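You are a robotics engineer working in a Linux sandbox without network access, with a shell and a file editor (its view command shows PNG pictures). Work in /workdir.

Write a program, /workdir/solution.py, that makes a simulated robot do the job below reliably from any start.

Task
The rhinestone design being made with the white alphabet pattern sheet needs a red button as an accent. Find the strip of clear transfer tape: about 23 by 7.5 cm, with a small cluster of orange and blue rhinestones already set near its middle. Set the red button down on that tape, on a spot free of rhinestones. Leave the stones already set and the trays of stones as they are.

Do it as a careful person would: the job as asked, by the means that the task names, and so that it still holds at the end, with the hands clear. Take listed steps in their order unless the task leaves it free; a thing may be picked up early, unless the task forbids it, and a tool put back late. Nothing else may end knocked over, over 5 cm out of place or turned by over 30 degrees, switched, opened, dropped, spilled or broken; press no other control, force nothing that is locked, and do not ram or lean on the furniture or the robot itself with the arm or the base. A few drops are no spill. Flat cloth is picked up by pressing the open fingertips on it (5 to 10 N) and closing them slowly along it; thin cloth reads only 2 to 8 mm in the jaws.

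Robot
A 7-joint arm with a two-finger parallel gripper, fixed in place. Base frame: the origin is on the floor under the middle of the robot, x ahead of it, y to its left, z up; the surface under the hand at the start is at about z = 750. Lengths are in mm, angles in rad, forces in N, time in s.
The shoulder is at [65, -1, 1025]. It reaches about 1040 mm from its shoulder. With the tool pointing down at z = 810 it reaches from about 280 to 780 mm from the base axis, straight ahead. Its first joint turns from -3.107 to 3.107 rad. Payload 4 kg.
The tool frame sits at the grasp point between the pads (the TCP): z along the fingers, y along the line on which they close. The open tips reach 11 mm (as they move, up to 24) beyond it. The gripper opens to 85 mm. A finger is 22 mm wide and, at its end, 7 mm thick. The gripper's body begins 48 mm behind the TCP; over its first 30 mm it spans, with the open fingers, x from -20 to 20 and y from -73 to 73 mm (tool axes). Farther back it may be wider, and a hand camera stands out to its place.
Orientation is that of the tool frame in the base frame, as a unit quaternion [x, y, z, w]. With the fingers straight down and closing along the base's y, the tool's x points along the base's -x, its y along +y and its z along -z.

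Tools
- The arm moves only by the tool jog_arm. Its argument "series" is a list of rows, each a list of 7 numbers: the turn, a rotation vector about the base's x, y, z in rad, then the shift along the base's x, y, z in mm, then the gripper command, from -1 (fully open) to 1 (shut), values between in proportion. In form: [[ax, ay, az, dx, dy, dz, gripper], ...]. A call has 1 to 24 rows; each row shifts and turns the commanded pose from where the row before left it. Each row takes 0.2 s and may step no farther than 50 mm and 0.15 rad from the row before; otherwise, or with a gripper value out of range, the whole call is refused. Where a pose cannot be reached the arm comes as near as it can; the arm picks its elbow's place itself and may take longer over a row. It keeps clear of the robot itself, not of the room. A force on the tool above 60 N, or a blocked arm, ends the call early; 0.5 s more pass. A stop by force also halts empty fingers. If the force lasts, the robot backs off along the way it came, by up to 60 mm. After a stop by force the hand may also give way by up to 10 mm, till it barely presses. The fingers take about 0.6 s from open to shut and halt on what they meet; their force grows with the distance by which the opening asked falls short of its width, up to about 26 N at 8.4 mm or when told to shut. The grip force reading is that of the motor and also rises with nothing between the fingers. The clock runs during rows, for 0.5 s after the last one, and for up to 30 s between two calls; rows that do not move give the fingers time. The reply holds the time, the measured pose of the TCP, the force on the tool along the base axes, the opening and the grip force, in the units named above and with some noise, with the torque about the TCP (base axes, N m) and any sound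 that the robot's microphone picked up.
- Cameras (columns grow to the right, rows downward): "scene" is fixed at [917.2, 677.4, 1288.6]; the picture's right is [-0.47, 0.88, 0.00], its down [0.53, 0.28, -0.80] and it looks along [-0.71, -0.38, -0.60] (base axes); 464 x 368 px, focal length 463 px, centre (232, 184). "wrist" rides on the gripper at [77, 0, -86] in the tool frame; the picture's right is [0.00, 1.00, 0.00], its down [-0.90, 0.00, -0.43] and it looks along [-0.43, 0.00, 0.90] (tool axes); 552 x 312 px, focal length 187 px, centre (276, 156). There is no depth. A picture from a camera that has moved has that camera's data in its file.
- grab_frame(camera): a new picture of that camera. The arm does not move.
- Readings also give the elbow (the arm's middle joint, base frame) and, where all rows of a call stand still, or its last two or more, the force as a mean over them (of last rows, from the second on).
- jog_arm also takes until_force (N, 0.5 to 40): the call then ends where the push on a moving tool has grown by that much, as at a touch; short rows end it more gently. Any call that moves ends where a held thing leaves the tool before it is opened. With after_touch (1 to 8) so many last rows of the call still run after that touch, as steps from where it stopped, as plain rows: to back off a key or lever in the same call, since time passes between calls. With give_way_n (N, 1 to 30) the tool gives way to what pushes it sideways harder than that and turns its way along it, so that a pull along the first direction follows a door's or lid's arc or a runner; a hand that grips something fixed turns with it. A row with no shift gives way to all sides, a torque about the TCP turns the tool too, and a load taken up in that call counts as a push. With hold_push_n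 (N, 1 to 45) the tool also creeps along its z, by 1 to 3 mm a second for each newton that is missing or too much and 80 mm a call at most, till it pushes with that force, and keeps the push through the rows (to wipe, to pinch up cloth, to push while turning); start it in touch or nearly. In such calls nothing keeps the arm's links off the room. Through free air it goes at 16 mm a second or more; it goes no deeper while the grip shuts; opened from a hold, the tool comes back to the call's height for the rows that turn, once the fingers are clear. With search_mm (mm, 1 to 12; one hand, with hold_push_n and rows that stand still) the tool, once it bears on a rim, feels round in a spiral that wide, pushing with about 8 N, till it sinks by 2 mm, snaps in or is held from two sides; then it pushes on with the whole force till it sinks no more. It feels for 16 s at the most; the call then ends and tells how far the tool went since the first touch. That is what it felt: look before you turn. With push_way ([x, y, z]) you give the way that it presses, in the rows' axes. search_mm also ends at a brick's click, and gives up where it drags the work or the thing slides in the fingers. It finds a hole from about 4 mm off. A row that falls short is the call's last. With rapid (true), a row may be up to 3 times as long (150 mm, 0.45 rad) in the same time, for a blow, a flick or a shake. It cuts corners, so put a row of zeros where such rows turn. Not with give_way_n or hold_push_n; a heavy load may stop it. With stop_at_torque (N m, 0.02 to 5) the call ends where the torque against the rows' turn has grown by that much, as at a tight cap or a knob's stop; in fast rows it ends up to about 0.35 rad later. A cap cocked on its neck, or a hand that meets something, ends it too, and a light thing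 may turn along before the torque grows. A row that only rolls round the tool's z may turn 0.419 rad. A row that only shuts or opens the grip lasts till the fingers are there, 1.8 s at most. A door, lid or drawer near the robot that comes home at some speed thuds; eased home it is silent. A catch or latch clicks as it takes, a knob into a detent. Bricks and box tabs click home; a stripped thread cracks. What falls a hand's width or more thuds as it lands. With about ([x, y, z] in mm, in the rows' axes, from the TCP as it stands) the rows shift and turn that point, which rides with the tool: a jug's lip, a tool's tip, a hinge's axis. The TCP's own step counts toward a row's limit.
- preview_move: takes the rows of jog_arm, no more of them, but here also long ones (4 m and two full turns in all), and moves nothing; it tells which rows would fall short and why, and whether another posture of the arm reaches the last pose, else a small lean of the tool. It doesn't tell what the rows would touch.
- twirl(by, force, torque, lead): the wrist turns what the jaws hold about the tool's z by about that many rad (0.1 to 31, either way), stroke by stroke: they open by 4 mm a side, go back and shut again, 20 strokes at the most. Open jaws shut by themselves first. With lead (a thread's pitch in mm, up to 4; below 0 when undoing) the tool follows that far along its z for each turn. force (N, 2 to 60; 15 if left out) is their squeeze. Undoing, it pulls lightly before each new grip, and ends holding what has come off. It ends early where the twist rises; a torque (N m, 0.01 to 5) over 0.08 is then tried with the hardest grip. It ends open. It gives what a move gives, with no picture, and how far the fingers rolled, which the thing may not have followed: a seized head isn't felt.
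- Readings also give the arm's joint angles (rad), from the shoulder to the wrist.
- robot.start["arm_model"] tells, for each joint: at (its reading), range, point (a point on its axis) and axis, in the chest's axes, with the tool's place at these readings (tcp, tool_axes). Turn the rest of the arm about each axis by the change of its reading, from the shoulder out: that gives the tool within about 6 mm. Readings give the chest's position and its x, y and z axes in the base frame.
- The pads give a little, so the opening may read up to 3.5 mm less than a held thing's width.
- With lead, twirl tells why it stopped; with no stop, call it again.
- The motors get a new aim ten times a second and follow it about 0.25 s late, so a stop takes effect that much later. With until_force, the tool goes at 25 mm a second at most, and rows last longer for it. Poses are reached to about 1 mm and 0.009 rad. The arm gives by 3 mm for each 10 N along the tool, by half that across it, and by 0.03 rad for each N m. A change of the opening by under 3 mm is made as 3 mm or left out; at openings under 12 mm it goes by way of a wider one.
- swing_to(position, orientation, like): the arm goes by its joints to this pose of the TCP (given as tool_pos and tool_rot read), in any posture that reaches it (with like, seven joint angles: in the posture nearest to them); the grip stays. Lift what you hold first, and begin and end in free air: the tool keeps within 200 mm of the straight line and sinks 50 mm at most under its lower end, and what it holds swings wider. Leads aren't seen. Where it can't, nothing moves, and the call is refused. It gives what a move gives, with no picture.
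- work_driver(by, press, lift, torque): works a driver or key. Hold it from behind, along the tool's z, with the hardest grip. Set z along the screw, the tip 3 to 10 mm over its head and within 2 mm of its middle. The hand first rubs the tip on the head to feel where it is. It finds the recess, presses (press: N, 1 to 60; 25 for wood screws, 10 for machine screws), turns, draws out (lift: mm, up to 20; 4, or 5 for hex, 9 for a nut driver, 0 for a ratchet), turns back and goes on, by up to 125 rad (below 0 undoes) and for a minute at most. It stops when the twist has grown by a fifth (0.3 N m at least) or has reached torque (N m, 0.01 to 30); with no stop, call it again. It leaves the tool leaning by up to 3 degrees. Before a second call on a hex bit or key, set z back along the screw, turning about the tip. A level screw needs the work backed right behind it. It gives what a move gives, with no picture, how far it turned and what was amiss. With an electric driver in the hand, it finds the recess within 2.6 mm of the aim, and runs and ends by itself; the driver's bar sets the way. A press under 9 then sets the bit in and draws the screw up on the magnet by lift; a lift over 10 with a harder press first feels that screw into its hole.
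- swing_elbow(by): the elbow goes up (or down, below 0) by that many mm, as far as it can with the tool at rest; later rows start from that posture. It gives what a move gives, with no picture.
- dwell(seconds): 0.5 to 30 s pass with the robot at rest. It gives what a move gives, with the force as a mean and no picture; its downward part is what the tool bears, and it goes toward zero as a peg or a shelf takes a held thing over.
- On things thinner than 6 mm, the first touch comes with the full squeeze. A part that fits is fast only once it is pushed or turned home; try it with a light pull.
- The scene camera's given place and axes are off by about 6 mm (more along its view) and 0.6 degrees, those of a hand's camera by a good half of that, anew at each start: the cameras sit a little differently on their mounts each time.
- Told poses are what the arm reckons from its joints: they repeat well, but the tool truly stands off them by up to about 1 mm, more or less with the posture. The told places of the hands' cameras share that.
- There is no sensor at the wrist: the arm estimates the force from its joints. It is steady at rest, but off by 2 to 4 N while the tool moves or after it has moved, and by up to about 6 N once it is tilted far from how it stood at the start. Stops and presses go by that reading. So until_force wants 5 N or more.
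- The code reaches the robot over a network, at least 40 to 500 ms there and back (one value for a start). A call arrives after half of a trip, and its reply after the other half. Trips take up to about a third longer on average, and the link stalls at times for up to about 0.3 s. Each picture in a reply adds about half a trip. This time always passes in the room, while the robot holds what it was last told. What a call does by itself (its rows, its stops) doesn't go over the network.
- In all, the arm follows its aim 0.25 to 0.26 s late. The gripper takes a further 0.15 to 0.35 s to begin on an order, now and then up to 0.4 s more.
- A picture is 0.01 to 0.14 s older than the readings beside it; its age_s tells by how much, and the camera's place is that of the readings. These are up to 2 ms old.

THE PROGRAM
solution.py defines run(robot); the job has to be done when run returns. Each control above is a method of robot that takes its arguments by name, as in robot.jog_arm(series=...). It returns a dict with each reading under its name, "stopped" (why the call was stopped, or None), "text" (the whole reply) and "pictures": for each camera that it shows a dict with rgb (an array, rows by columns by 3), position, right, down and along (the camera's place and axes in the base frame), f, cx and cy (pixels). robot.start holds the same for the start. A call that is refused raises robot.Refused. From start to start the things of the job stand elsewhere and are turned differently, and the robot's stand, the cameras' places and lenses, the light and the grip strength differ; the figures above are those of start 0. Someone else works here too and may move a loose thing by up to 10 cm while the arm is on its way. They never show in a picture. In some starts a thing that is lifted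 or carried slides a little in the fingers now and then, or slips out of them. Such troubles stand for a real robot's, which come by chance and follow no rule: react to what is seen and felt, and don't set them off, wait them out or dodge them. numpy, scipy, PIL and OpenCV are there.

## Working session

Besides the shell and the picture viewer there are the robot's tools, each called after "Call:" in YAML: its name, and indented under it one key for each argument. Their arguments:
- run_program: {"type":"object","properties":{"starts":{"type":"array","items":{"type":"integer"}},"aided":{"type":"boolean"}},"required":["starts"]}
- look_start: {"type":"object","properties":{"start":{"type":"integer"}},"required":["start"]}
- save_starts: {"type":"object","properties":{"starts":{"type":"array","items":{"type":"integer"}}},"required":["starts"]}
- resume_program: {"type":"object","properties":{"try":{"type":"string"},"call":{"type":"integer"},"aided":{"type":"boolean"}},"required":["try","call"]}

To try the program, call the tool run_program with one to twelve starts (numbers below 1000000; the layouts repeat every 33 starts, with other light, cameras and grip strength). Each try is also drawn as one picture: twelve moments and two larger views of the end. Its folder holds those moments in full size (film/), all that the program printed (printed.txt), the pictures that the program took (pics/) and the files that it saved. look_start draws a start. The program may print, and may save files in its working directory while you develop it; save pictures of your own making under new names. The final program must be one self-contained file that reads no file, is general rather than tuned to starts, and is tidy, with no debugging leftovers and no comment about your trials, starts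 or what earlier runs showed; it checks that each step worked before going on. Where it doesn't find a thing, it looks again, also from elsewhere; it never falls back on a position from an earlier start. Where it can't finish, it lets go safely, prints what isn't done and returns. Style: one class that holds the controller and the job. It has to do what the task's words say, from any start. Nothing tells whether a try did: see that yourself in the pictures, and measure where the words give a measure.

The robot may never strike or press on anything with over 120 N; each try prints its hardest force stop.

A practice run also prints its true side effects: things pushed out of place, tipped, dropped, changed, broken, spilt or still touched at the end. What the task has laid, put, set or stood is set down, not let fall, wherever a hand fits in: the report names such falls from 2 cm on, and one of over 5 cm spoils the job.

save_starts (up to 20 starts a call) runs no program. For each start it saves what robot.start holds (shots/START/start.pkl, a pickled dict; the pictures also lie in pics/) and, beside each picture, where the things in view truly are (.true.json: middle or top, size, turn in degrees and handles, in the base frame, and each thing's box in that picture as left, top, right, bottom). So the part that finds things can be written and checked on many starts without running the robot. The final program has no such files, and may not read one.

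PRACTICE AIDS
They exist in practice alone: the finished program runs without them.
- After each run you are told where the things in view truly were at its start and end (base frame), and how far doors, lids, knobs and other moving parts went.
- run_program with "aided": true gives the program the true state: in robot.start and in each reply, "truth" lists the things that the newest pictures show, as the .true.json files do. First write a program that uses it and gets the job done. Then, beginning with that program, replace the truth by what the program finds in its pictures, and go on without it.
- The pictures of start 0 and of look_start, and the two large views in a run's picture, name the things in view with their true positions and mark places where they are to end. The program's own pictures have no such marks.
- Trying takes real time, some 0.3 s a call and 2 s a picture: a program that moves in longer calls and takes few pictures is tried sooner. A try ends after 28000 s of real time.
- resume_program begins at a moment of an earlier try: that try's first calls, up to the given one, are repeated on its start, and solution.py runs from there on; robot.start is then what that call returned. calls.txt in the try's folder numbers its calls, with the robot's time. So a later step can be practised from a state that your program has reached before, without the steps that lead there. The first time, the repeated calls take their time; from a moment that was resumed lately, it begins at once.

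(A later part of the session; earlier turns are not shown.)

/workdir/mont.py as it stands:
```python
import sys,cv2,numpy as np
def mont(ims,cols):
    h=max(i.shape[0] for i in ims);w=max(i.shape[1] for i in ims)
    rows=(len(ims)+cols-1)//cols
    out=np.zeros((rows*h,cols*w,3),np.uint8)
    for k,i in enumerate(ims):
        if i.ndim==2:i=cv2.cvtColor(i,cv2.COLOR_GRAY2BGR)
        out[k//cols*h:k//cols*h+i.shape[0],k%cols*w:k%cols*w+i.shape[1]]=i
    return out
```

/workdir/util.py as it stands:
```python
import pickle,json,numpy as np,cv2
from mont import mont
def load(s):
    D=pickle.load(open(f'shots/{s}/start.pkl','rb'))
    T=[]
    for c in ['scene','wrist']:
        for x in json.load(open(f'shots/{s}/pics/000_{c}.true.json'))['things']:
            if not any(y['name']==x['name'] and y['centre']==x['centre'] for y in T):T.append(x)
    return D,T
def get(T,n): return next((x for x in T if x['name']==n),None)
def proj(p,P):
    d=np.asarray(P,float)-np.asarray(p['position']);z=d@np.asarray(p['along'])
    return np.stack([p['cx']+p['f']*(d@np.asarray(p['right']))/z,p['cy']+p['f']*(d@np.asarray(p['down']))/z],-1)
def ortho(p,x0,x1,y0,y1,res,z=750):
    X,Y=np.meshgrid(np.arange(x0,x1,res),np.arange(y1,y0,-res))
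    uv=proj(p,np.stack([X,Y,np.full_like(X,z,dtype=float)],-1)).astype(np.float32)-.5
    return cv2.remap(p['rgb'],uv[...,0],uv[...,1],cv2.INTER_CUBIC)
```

View /workdir/v/scene2.png

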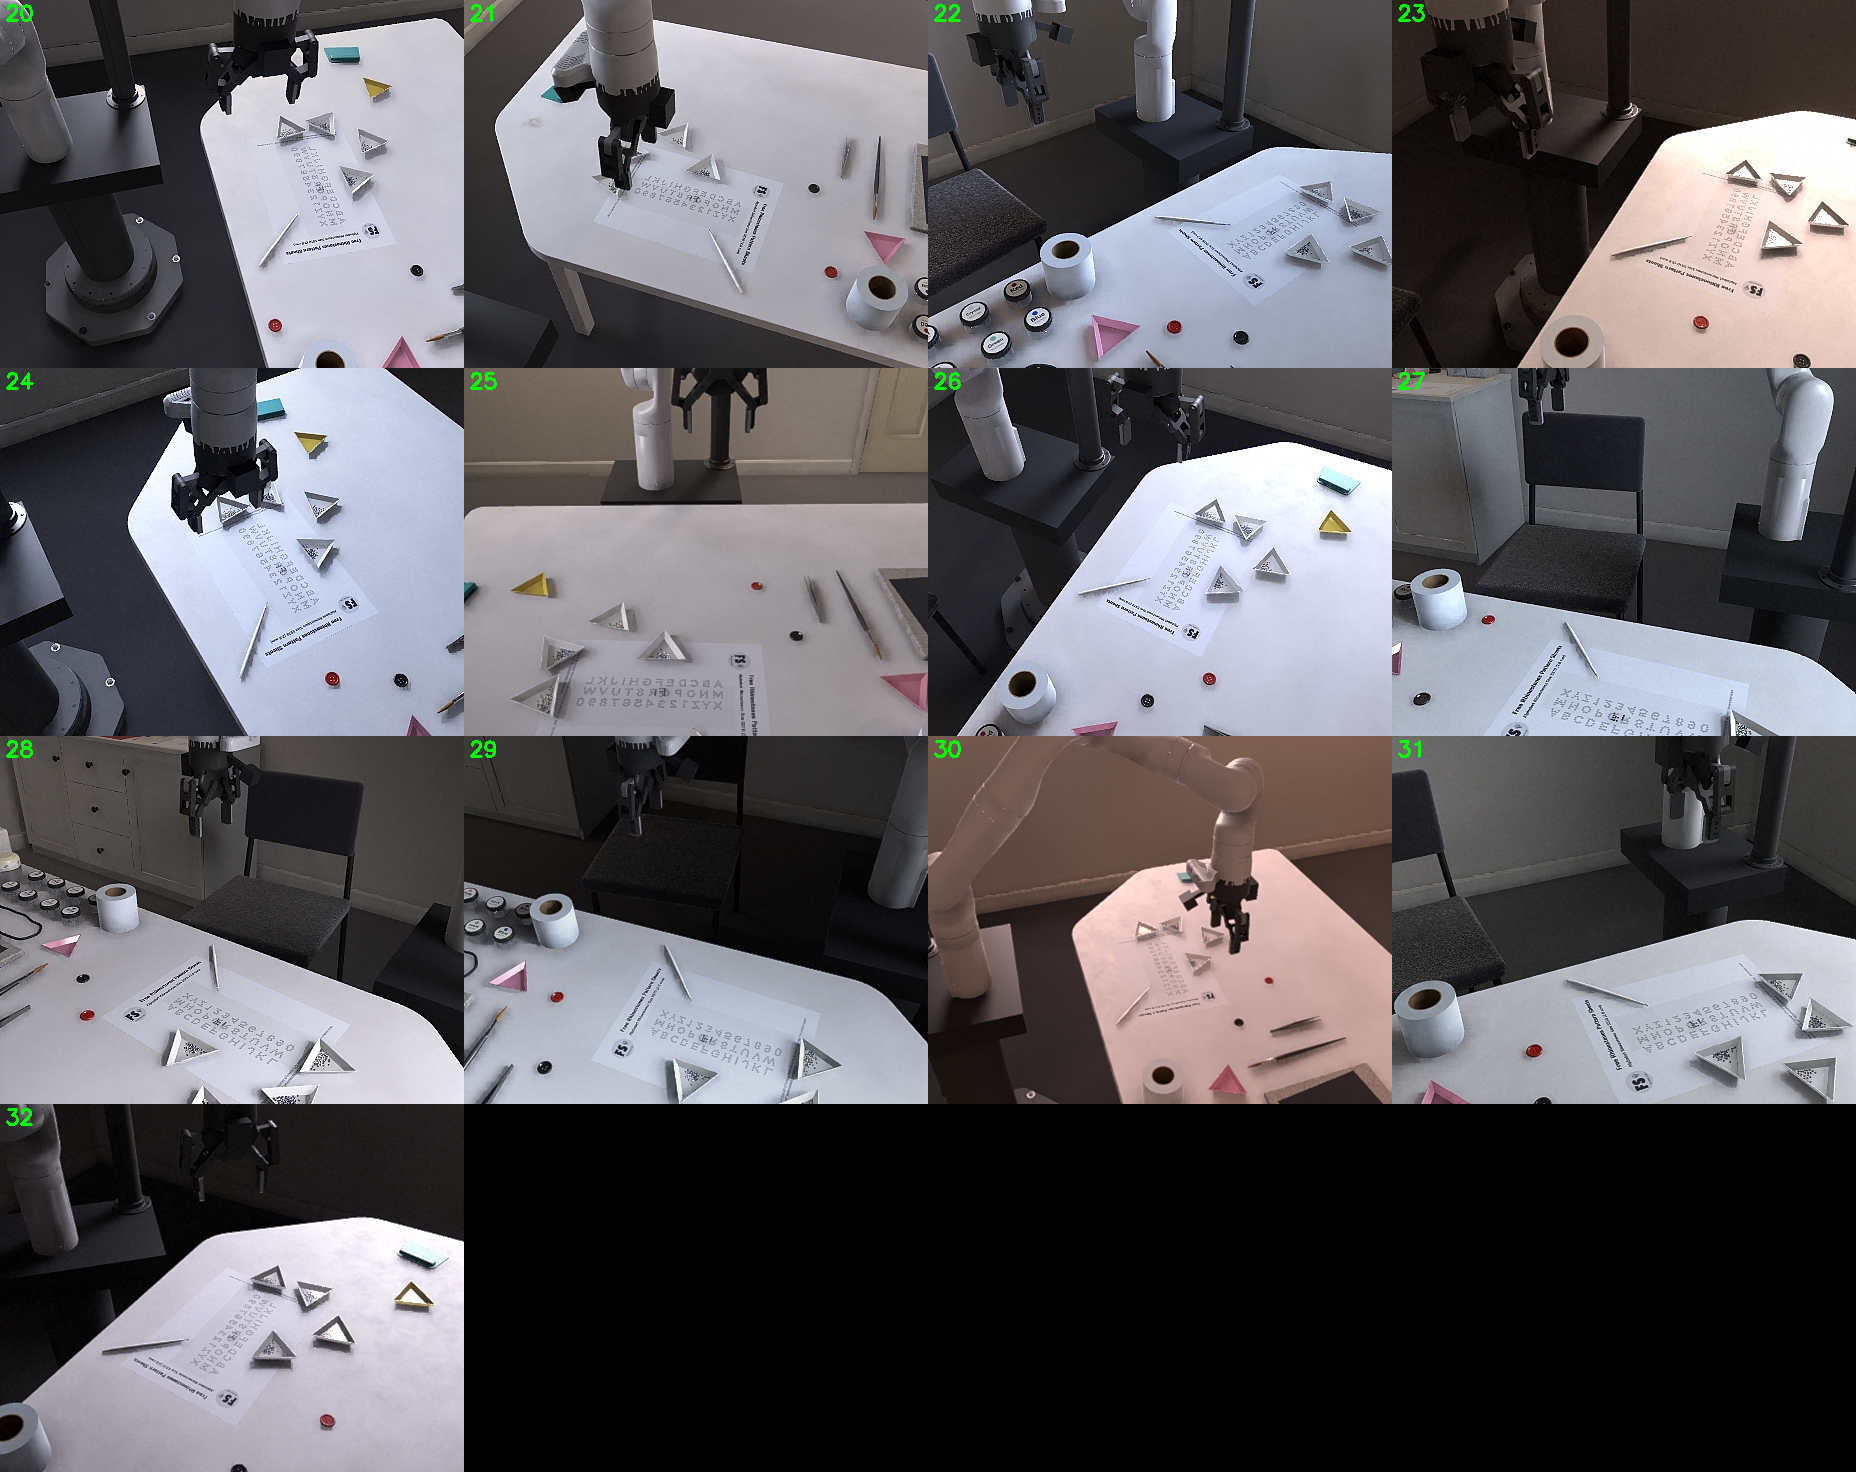

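View /workdir/v/o.png

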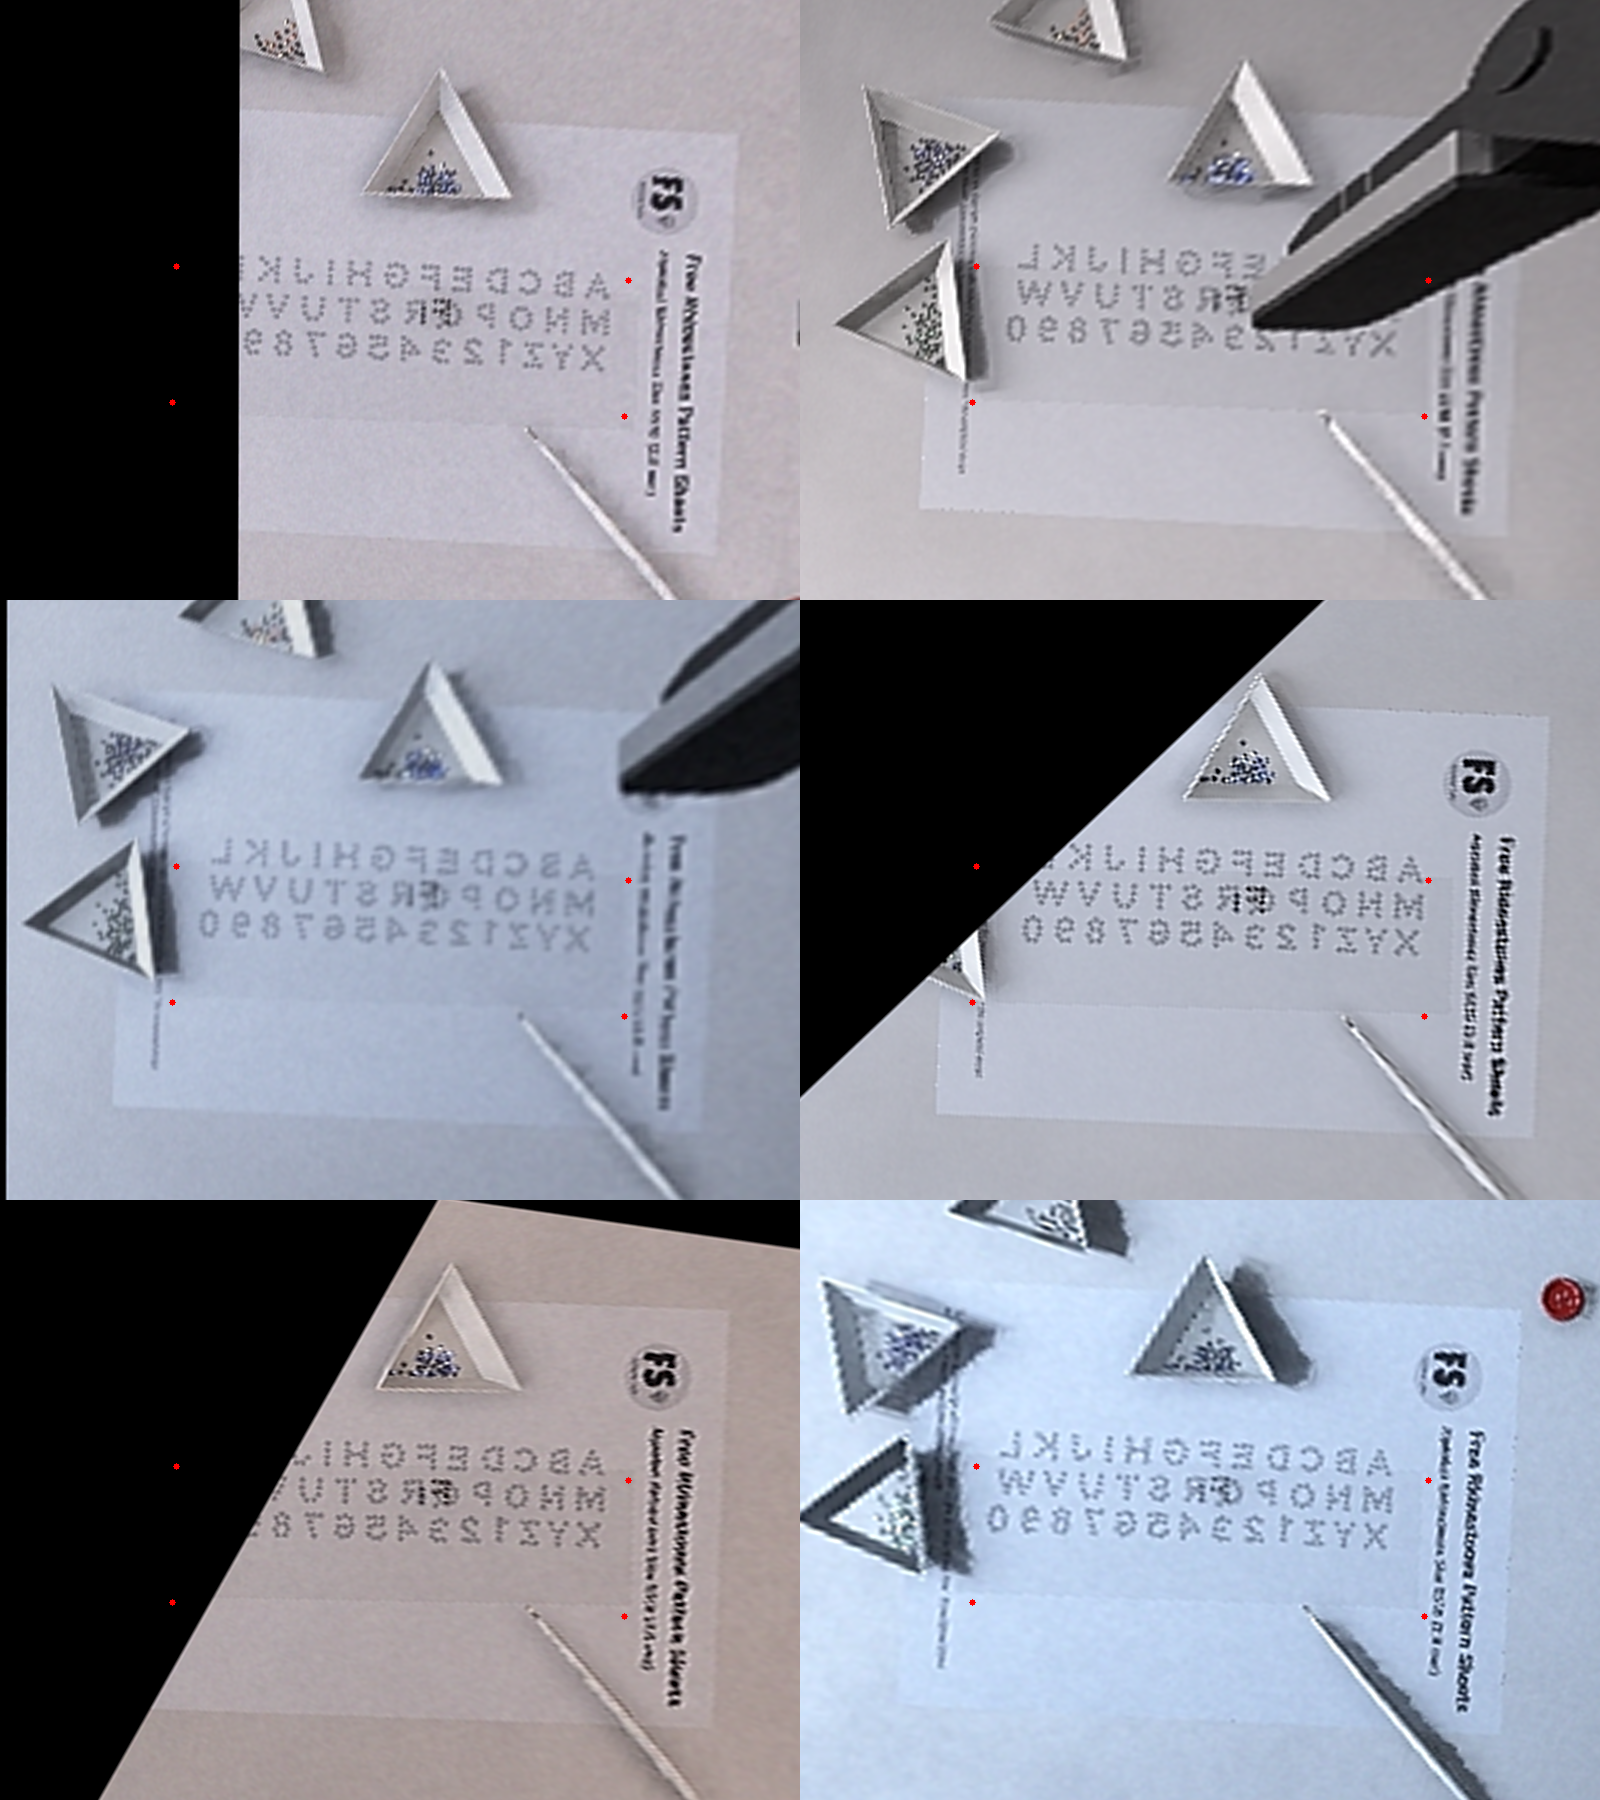

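```bash
cd /workdir; python3 -c "
from util import *
for s in [0,7,25,30,32,15]:
    D,T=load(s);print(s,D['tool_pos'],D['tool_rot'],D['joint angles'],D['elbow'])
    m=D['arm_model'];p=np.array(m['point']);print(np.linalg.norm(p[3]-p[1]),np.linalg.norm(p[5]-p[3]),np.linalg.norm(p[5]-m['tcp']),p[0],p[1])
"
cat > solution.py <<'E'
import numpy as np
from scipy.spatial.transform import Rotation as Rot

def unit(a): return np.array([np.cos(a), np.sin(a), 0.0])
def pose(yaw, lean=0.0, out=0.0):
    x = unit(yaw); z = np.array([0, 0, -1.0])
    R = Rot.from_matrix(np.column_stack([x, np.cross(z, x), z]))
    return Rot.from_rotvec(-lean * unit(out + np.pi / 2)) * R

class Job:
    def __init__(s, robot):
        s.r = robot; s.last = robot.start; s.grip = -1.0
        s.truth = list(robot.start['truth'])
    def note(s, rep, tag=''):
        s.last = rep
        print(tag, rep['clock'], rep['tool_pos'], rep['tool_rot'], 'F', rep['ft_force'], 'w', rep['gripper_width'], rep['grip_force'], rep['joint angles'], rep['stopped'], list(rep.get('pictures', {})))
        return rep
    def move(s, p, R=None, step=40, tag='', **kw):
        p0 = np.array(s.last['tool_pos']); R0 = Rot.from_quat(s.last['tool_rot'])
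        rv = (R * R0.inv()).as_rotvec() if R is not None else np.zeros(3)
        d = np.array(p) - p0
        n = max(1, int(np.ceil(max(np.linalg.norm(d) / step, np.linalg.norm(rv) / .14))))
        rows = [[*map(float, rv / n), *map(float, d / n), s.grip]] * n
        while rows:
            rep = s.note(s.r.jog_arm(series=rows[:24], **kw), tag + ' aim %s' % np.round(p, 1))
            rows = rows[24:]
        return rep
    def width(s, w):
        s.grip = 1 - 2 * w / 85
        return s.note(s.r.jog_arm(series=[[0] * 6 + [s.grip]] * 2), 'grip %s' % w)
    def run(s):
        b = np.array(next(t for t in s.truth if t['name'] == 'button')['centre'])
        t = next(t for t in s.truth if t['name'] == 'transfer tape')
        c = np.array(t['centre']); o = np.array(t['own_corners']); u = o[0] - o[1]; u /= np.linalg.norm(u)
        az = np.arctan2(c[1], c[0] - 60)
        s.move(s.last['tool_pos'], pose(az + np.pi / 2), tag='turn')
        R = pose(az)
        s.move([c[0], c[1], 950] - 60 * unit(az), R, tag='look')
        print(s.last['text'])
        s.move([c[0], c[1], 870] - 60 * unit(az), R, tag='look')
        s.move([c[0], c[1], 820] - 50 * unit(az), R, tag='look')
        s.move([c[0], c[1], 790] - 50 * unit(az), R, tag='look')
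        s.move([c[0], c[1], 860] - 50 * unit(az), R, tag='up')
        az = np.arctan2(b[1], b[0] - 60); r = np.hypot(b[1], b[0] - 60)
        lean = max(0, (r - 715) / 333)
        R = pose(az, lean, az)
        s.move([b[0], b[1], 860] - 40 * unit(az), R, tag='over')
        s.width(36)
        tip = R.apply([0, 0, 23.])
        s.move([b[0], b[1], 790] - tip, R, tag='near')
        s.move([b[0], b[1], 758] - tip, R, tag='near')
        s.move([b[0], b[1], 745] - tip, R, step=1.5, tag='touch', until_force=6)
        print(s.last['text'])
        s.note(s.r.dwell(seconds=.5), 'dwell')
        p = np.array(s.last['tool_pos'])
        s.move(p + [0, 0, 2.0], R, tag='back')
        s.note(s.r.dwell(seconds=.5), 'dwell')
        s.width(0)
        p = np.array(s.last['tool_pos'])
        s.move(p + [0, 0, 35], R, step=10, tag='lift')
        g = c - 45 * u
        s.move([g[0], g[1], 785] - tip, R, step=25, tag='carry')
        s.move([g[0], g[1], 757] - tip, R, step=10, tag='down')
        s.move([g[0], g[1], 745] - tip, R, step=1.5, tag='touch', until_force=6)
        print(s.last['text'])
        s.note(s.r.dwell(seconds=.5), 'dwell')
        s.width(32)
        p = np.array(s.last['tool_pos'])
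        s.move(p + [0, 0, 30], R, step=10, tag='up')
        s.move(p + [0, 0, 100], R, tag='up')

def run(robot):
    Job(robot).run()
E
```

```text
0 [111.1, 446.1, 1007.0] [0.0, 1.0, 0.0, 0.0] [1.428, 0.368, -0.038, 1.529, 0.014, 1.243, 1.674] [86.9, 149.1, 1417.0]
420.79844343818576 314.41483743614896 309.50008077543373 [  60.     0.  -128.4] [65.3 -0.8  0. ]
7 [476.1, 98.5, 1039.4] [0.001, 1.0, 0.0, -0.001] [-0.489, 0.539, -1.173, 1.499, 0.497, 1.435, 2.438] [242.0, -107.0, 1389.0]
420.8080441246341 314.33537821886995 309.5007269781446 [  60.     0.  -128.4] [57.5 -4.7  0. ]
25 [438.6, 141.0, 1022.1] [0.0, 1.0, 0.0, -0.001] [-0.271, 0.377, -0.873, 1.618, 0.297, 1.288, 2.489] [203.1, -46.7, 1418.0]
420.766502944329 314.4553545417855 309.50059773771034 [  60.     0.  -128.4] [58.6 -5.2  0. ]
30 [578.6, -240.5, 938.5] [-0.002, 1.0, 0.0, 0.0] [-0.112, 0.759, 0.66, 1.197, -0.45, 1.325, -2.398] [350.1, -39.0, 1327.0]
420.78944853691377 314.4022423584157 309.50008077543373 [  60.     0.  -128.4] [59.4 -5.3  0. ]
32 [331.9, 308.8, 965.0] [0.001, 1.0, 0.001, 0.0] [0.845, 0.325, -0.002, 1.74, 0.0, 1.077, 2.295] [153.1, 97.1, 1423.2]
420.7569726100805 314.49841017086237 309.5003231016084 [  60.     0.  -128.4] [64.  -3.6  0. ]
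15 [435.0, 148.6, 1019.2] [0.0, 1.0, 0.0, 0.0] [-0.117, 0.326, -0.663, 1.632, 0.208, 1.257, 2.555] [188.9, -22.0, 1425.2]
420.76946181965246 314.44341303325155 309.50008077543373 [  60.     0.  -128.4] [59.4 -5.3  0. ]
```

Call:
run_program:
  starts: [0]
  aided: true

```text
start 0: the program ran to its end; ended at 33 s after 23 calls; force stops 0; side effects: none; picture: runs/003_start0/film.png
truly, at the start (base frame, mm): button middle [604.0, 414.0, 752.0], turned -63.0 degrees; transfer tape middle [341.0, 488.0, 750.0], its own corners [[455.0, 518.0, 750.0], [229.0, 525.0, 750.0], [227.0, 457.0, 750.0], [453.0, 450.0, 750.0]], 100% lying open; tray of green stones middle [198.0, 505.0, 755.0], turned 67.0 degrees; tray of purple stones middle [188.0, 586.0, 755.0], turned 131.0 degrees; pattern sheet middle [350.0, 500.0, 750.0], its own corners [[503.0, 598.0, 750.0], [207.0, 612.0, 750.0], [197.0, 402.0, 750.0], [494.0, 388.0, 750.0]], 100% lying open; tray of orange stones middle [276.0, 642.0, 755.0], turned -46.0 degrees; tray of blue stones middle [353.0, 591.0, 756.0], turned 89.0 degrees; yellow sorting tray middle [105.0, 731.0, 755.0], turned -160.0 degrees; squeegee middle [-25.0, 715.0, 756.0], turned -102.0 degrees; wax picker middle [443.0, 399.0, 753.0], turned 131.0 degrees
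truly, at the end (base frame, mm): button middle [297.0, 489.0, 752.0], turned -66.0 degrees; transfer tape middle [341.0, 488.0, 750.0], its own corners [[455.0, 518.0, 750.0], [229.0, 525.0, 750.0], [227.0, 457.0, 750.0], [453.0, 450.0, 750.0]], 100% lying open; pattern sheet middle [350.0, 500.0, 750.0], its own corners [[503.0, 598.0, 750.0], [207.0, 612.0, 750.0], [197.0, 402.0, 750.0], [494.0, 388.0, 750.0]], 100% lying open; tray of green stones middle [198.0, 505.0, 755.0], turned 67.0 degrees; tray of blue stones middle [353.0, 591.0, 756.0], turned 89.0 degrees; tray of purple stones middle [188.0, 586.0, 755.0], turned 131.0 degrees; tray of orange stones middle [276.0, 642.0, 755.0], turned -46.0 degrees; wax picker middle [443.0, 399.0, 753.0], turned 131.0 degrees; yellow sorting tray middle [105.0, 731.0, 755.0], turned -160.0 degrees; button middle [560.0, 652.0, 752.0], turned 180.0 degrees; squeegee middle [-25.0, 715.0, 756.0], turned -102.0 degrees; roll of transfer tape middle [685.0, 385.0, 784.0], turned 180.0 degrees
truly, parts that move: tweezer leg turns from 0 (shut) to 4 (open) degrees: -0 at the start, -0 to -0 on the way, -0 at the end
5, 775.2] [0.947, 0.321, -0.003, 0.0] F [-1.5, 1.6, 0.2] w 35.5 0.0 [0.789, 1.19, 0.463, 0.745, -0.449, 1.281, 0.188] None []
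dwell 18.9 [604.1, 413.3, 775.7] [0.947, 0.321, -0.003, 0.0] F [-0.8, 1.8, 0.5] w 35.5 0.2 [0.789, 1.189, 0.463, 0.747, -0.449, 1.281, 0.188] None []
grip 0 20.4 [604.0, 413.3, 776.0] [0.947, 0.321, -0.003, 0.0] F [-0.8, 1.5, 0.7] w 21.6 25.3 [0.789, 1.189, 0.463, 0.747, -0.449, 1.281, 0.188] None []
lift aim [604.  413.3 811. ] 21.8 [604.3, 412.7, 811.3] [0.947, 0.321, -0.003, 0.0] F [-2.6, 0.3, 0.1] w 21.6 25.8 [0.782, 1.148, 0.463, 0.716, -0.433, 1.347, 0.176] None []
carry aim [296.  489.4 808. ] 25.0 [295.8, 489.9, 807.1] [0.947, 0.321, 0.002, -0.001] F [0.3, 1.8, 2.5] w 21.6 25.7 [1.393, 0.834, 0.482, 1.482, -0.44, 0.932, -0.131] None []
down aim [296.  489.4 780. ] 26.3 [295.9, 489.6, 780.0] [0.949, 0.317, 0.003, 0.0] F [-0.5, 1.4, 2.0] w 21.6 25.7 [1.384, 0.874, 0.461, 1.499, -0.457, 0.873, -0.126] None []
touch aim [296.  489.4 768. ] 28.5 [296.8, 489.9, 776.0] [0.947, 0.321, 0.0, -0.001] F [-1.4, 1.9, 3.0] w 21.6 25.4 [1.374, 0.881, 0.45, 1.494, -0.457, 0.871, -0.115] stopped in row 8: the force on the tool changed by as much as was asked; the commanded pose now lies on the row's line, as far along as the tool got []
clock: 28.5
tool_pos: [296.8, 489.9, 776.0]
tool_rot: [0.947, 0.321, 0.0, -0.001]
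ft_force: [-1.4, 1.9, 3.0]
ft_torque: [-0.37, -0.27, 0.2]
gripper_width: 21.6
grip_force: 25.4
joint angles: [1.374, 0.881, 0.45, 1.494, -0.457, 0.871, -0.115]
elbow: [130.0, 318.9, 1290.0]
joints allow a turn about the tool's z of: [3.316, -4.189]
chest position: [0.0, -0.0, 1024.9]
chest axes: [[1.0, 0.0, 0.0], [0.0, 1.0, 0.0], [0.0, 0.0, 1.0]]
stopped in row 8: the force on the tool changed by as much as was asked; the commanded pose now lies on the row's line, as far along as the tool got
dwell 29.6 [295.8, 489.5, 776.3] [0.947, 0.321, 0.0, -0.001] F [-1.3, 1.3, 2.6] w 21.6 25.3 [1.375, 0.88, 0.45, 1.497, -0.457, 0.869, -0.117] None []
grip 32 31.0 [295.8, 489.4, 776.2] [0.947, 0.321, 0.0, -0.001] F [-1.2, 1.3, 2.1] w 31.9 0.0 [1.375, 0.88, 0.45, 1.497, -0.457, 0.869, -0.117] None []
up aim [295.8 489.4 806.2] 32.1 [296.4, 489.2, 805.5] [0.947, 0.321, 0.001, -0.001] F [-1.0, 1.9, 0.0] w 31.9 0.0 [1.382, 0.833, 0.466, 1.484, -0.429, 0.927, -0.136] None []
up aim [295.8 489.4 876.2] 33.3 [295.6, 489.0, 876.8] [0.949, 0.317, -0.002, 0.002] F [-2.2, 1.2, 2.4] w 31.9 0.0 [1.396, 0.737, 0.496, 1.408, -0.368, 1.093, -0.195] None []
```

```bash
cd /workdir; ls -R runs/003_start0 | head -50; cat runs/003_start0/printed.txt | head -50; cat runs/003_start0/calls.txt | cut -c1-200
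```

```text
runs/003_start0:
calls.txt
film
film.png
pics
printed.txt
solution.py

runs/003_start0/film:
00_0s.png
01_6s.png
02_6s.png
03_12s.png
04_12s.png
05_17s.png
06_17s.png
07_25s.png
08_25s.png
09_31s.png
10_31s.png
11_33s.png

runs/003_start0/pics:
000_scene.json
000_scene.png
000_wrist.json
000_wrist.png
turn aim [ 111.1  446.1 1007. ] 1.4 [111.3, 446.0, 1006.7] [0.258, 0.966, -0.001, 0.0] F [-1.4, 1.2, 1.6] w 85.2 0.1 [1.485, 0.368, 0.047, 1.531, -0.019, 1.246, 1.185] None []
look aim [311.1 436.  950. ] 4.3 [310.2, 436.0, 950.2] [0.865, 0.501, 0.0, 0.001] F [-3.6, 3.6, 0.7] w 85.2 0.1 [1.325, 0.557, 0.45, 1.459, -0.248, 1.183, 0.209] None []
clock: 4.3
tool_pos: [310.2, 436.0, 950.2]
tool_rot: [0.865, 0.501, 0.0, 0.001]
ft_force: [-3.6, 3.6, 0.7]
ft_torque: [-0.59, -0.45, 0.09]
gripper_width: 85.2
grip_force: 0.1
joint angles: [1.325, 0.557, 0.45, 1.459, -0.248, 1.183, 0.209]
elbow: [121.0, 216.9, 1380.0]
joints allow a turn about the tool's z of: [3.84, -3.84]
chest position: [0.0, -0.0, 1024.9]
chest axes: [[1.0, 0.0, 0.0], [0.0, 1.0, 0.0], [0.0, 0.0, 1.0]]
look aim [311.1 436.  870. ] 5.5 [311.3, 436.4, 870.2] [0.867, 0.498, 0.001, 0.001] F [1.1, 0.5, 2.2] w 85.2 0.1 [1.312, 0.654, 0.428, 1.576, -0.305, 0.977, 0.255] None []
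look aim [316.  444.7 820. ] 6.5 [316.2, 445.5, 819.8] [0.864, 0.503, 0.0, -0.003] F [-0.7, 0.8, 0.6] w 85.2 0.0 [1.274, 0.744, 0.38, 1.588, -0.34, 0.873, 0.288] None []
look aim [316.  444.7 790. ] 7.2 [315.6, 444.1, 790.3] [0.867, 0.499, 0.0, 0.002] F [-1.5, 0.9, 3.7] w 85.2 0.0 [1.269, 0.792, 0.365, 1.607, -0.353, 0.808, 0.286] None []
up aim [316.  444.7 860. ] 8.4 [315.7, 444.4, 860.8] [0.867, 0.499, 0.0, 0.002] F [-1.8, 1.3, 2.4] w 85.2 0.0 [1.3, 0.686, 0.415, 1.552, -0.311, 0.972, 0.253] None []
over aim [572.2 389.8 860. ] 10.3 [572.0, 389.4, 859.3] [0.946, 0.324, -0.001, -0.004] F [-0.4, 3.2, 0.7] w 85.2 0.1 [0.824, 0.981, 0.464, 0.941, -0.405, 1.297, 0.223] None []
grip 36 11.9 [572.3, 389.3, 859.6] [0.946, 0.324, 0.001, -0.003] F [-1.0, 1.4, 2.2] w 35.5 0.1 [0.838, 0.983, 0.497, 0.944, -0.431, 1.299, 0.236] None []
near aim [604. 414. 813.] 12.9 [603.6, 414.8, 813.6] [0.947, 0.32, -0.002, 0.003] F [-0.7, 1.0, 2.1] w 35.5 0.0 [0.792, 1.15, 0.483, 0.707, -0.443, 1.358, 0.171] None []
near aim [604. 414. 781.] 13.7 [605.5, 414.8, 782.5] [0.948, 0.317, 0.003, -0.002] F [-0.8, 1.0, 2.4] w 35.5 0.0 [0.792, 1.176, 0.468, 0.752, -0.452, 1.276, 0.183] None []
touch aim [604. 414. 768.] 15.9 [603.8, 413.1, 773.5] [0.948, 0.317, 0.001, 0.0] F [-1.8, 2.1, 2.6] w 35.5 0.1 [0.792, 1.183, 0.464, 0.766, -0.45, 1.26, 0.185] stopped in row 8: the force on the tool changed by as much as was asked; the commanded pose now lies on the row's line, as far along as the tool got []
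clock: 15.9
tool_pos: [603.8, 413.1, 773.5]
tool_rot: [0.948, 0.317, 0.001, 0.0]
ft_force: [-1.8, 2.1, 2.6]
ft_torque: [-0.24, -0.06, 0.14]
gripper_width: 35.5
grip_force: 0.1
joint angles: [0.792, 1.183, 0.464, 0.766, -0.45, 1.26, 0.185]
elbow: [337.9, 273.9, 1181.0]
joints allow a turn about the tool's z of: [3.316, -3.142]
chest position: [0.0, -0.0, 1024.9]
chest axes: [[1.0, 0.0, 0.0], [0.0, 1.0, 0.0], [0.0, 0.0, 1.0]]
stopped in row 8: the force on the tool changed by as much as was asked; the commanded pose now lies on the row's line, as far along as the tool got
dwell 17.0 [604.1, 413.0, 773.5] [0.948, 0.317, 0.002, -0.001] F [-1.2, 2.1, 1.8] w 35.5 0.0 [0.792, 1.183, 0.464, 0.768, -0.45, 1.258, 0.185] None []
back aim [604.1 413.  775.5] 17.8 [604.0, 413.5, 775.2] [0.947, 0.321, -0.003, 0.0] F [-1.5, 1.6, 0.2] w 35.5 0.0 [0.789, 1.19, 0.463, 0.745, -0.449, 1.281, 0.188] None []
dwell 18.9 [604.1, 413.3, 775.7] [0.947, 0.321, -0.003, 0.0] F [-0.8, 1.8, 0.5] w 35.5 0.2 [0.789, 1.189, 0.463, 0.747, -0.449, 1.281, 0.188] None []
grip 0 20.4 [604.0, 413.3, 776.0] [0.947, 0.321, -0.003, 0.0] F [-0.8, 1.5, 0.7] w 21.6 25.3 [0.789, 1.189, 0.463, 0.747, -0.449, 1.281, 0.188] None []
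lift aim [604.  413.3 811. ] 21.8 [604.3, 412.7, 811.3] [0.947, 0.321, -0.003, 0.0] F [-2.6, 0.3, 0.1] w 21.6 25.8 [0.782, 1.148, 0.463, 0.716, -0.433, 1.347, 0.176] None []
carry aim [296.  489.4 808. ] 25.0 [295.8, 489.9, 807.1] [0.947, 0.321, 0.002, -0.001] F [0.3, 1.8, 2.5] w 21.6 25.7 [1.393, 0.834, 0.482, 1.482, -0.44, 0.932, -0.131] None []
down aim [296.  489.4 780. ] 26.3 [295.9, 489.6, 780.0] [0.949, 0.317, 0.003, 0.0] F [-0.5, 1.4, 2.0] w 21.6 25.7 [1.384, 0.874, 0.461, 1.499, -0.457, 0.873, -0.126] None []
touch aim [296.  489.4 768. ] 28.5 [296.8, 489.9, 776.0] [0.947, 0.321, 0.0, -0.001] F [-1.4, 1.9, 3.0] w 21.6 25.4 [1.374, 0.881, 0.45, 1.494, -0.457, 0.871, -0.115] stopped in row 8: the force on the tool changed by as much as was asked; the commanded pose now lies on the row's line, as far along as the tool got []
clock: 28.5
tool_pos: [296.8, 489.9, 776.0]
tool_rot: [0.947, 0.321, 0.0, -0.001]
ft_force: [-1.4, 1.9, 3.0]
ft_torque: [-0.37, -0.27, 0.2]
gripper_width: 21.6
1 1.4 s jog_arm
2 4.3 s jog_arm
3 5.5 s jog_arm
4 6.5 s jog_arm
5 7.2 s jog_arm
6 8.4 s jog_arm
7 10.3 s jog_arm
8 11.9 s jog_arm
9 12.9 s jog_arm
10 13.7 s jog_arm
11 15.9 s jog_arm
12 17.0 s dwell
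13 17.8 s jog_arm
14 18.9 s dwell
15 20.4 s jog_arm
16 21.8 s jog_arm
17 25.0 s jog_arm
18 26.3 s jog_arm
19 28.5 s jog_arm
20 29.6 s dwell
21 31.0 s jog_arm
22 32.1 s jog_arm
23 33.3 s jog_arm
```

View /workdir/runs/003_start0/film.png

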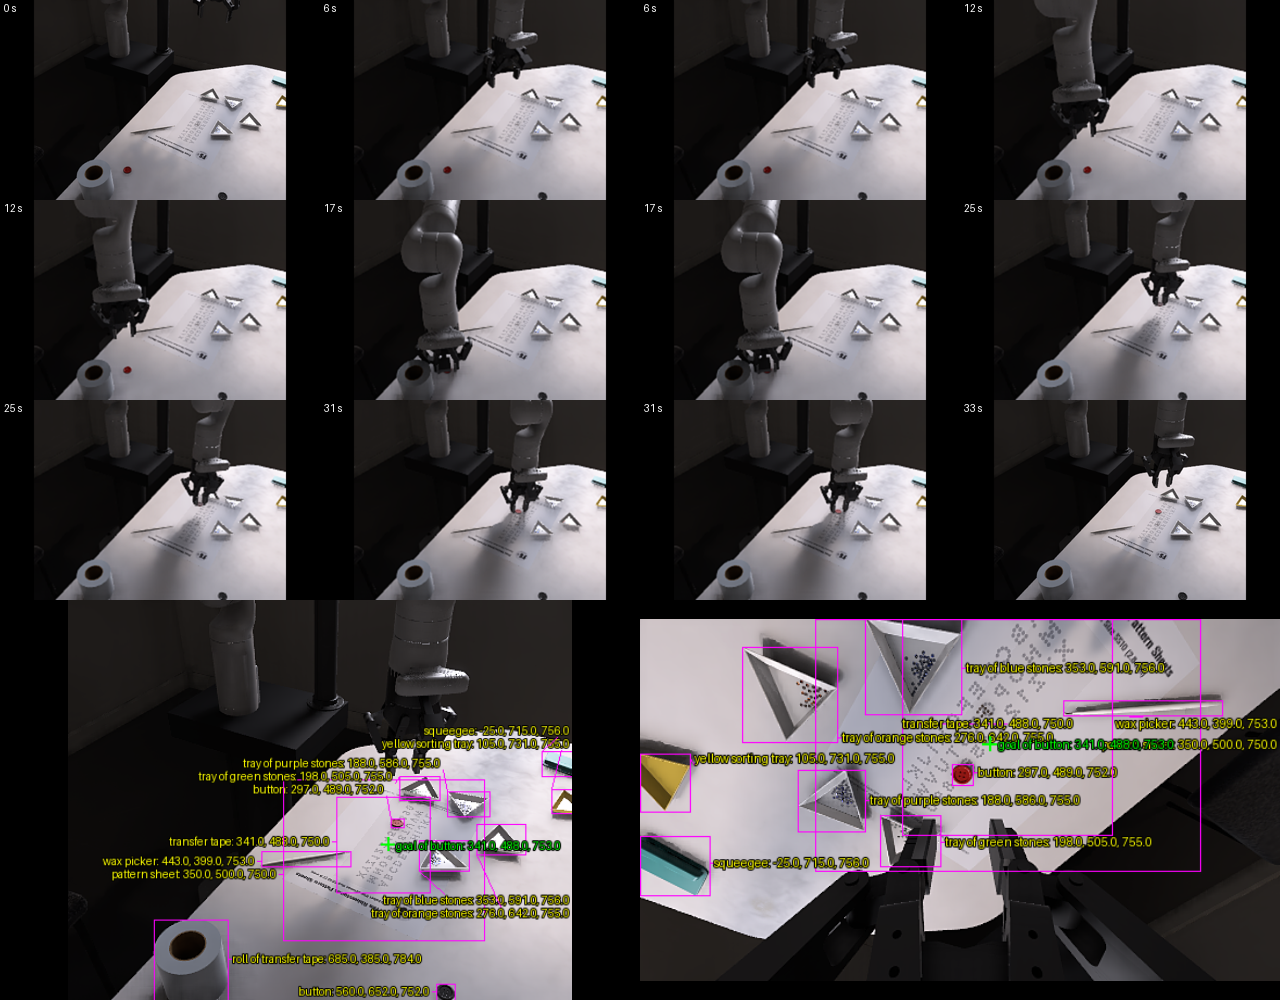

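```bash
cd /workdir; cp solution.py aided0.py; python3 - <<'E'
s=open('aided0.py').read()
a=s.index("        az = np.arctan2(c[1], c[0] - 60)");b=s.index("def run(robot)")
s=s[:a]+'''        az = np.arctan2(c[1], c[0] - 60)
        ya = np.arctan2(u[1], u[0]) + np.pi / 2
        if np.cos(ya - az) < 0: ya += np.pi
        ya = az + (ya - az + np.pi) % (2 * np.pi) - np.pi
        p = np.array(s.last['tool_pos']); a0 = np.arctan2(p[1], p[0] - 60)
        sg = np.sign(s.last['joint angles'][6])
        s.move(p, pose(a0 + sg * np.pi / 2), tag='turn')
        def shot(cam='wrist'):
            rep = s.r.grab_frame(camera=cam)
        R = pose(az)
        s.move([c[0], c[1], 950] - 40 * unit(az), R, tag='look'); shot(); shot('scene')
        R = pose(ya)
        for h, du, dv in [(890, 0, 40), (835, 0, 50), (835, 45, 50), (835, -45, 50), (800, 10, 55)]:
            s.move([c[0], c[1], h] - dv * unit(ya) + du * u, R, tag='look'); shot()
        s.move([c[0], c[1], 860] - 50 * unit(ya), R, tag='up')
        az = np.arctan2(b[1], b[0] - 60); r = np.hypot(b[1], b[0] - 60)
        lean = max(0, (r - 715) / 333)
        R = pose(az, lean, az)
        s.move([b[0], b[1], 870] - 60 * unit(az), pose(az), tag='over'); shot()
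        s.width(36)
        tip = R.apply([0, 0, 23.])
        s.move([b[0], b[1], 785] - tip, R, tag='near'); shot()
        s.move([b[0], b[1], 760] - tip, R, tag='near'); shot()
        s.move([b[0], b[1], 820] - tip, R, tag='near')

'''+s[b:]
open('solution.py','w').write(s);open('collect.py','w').write(s)
E
```

```text
(no output)
```

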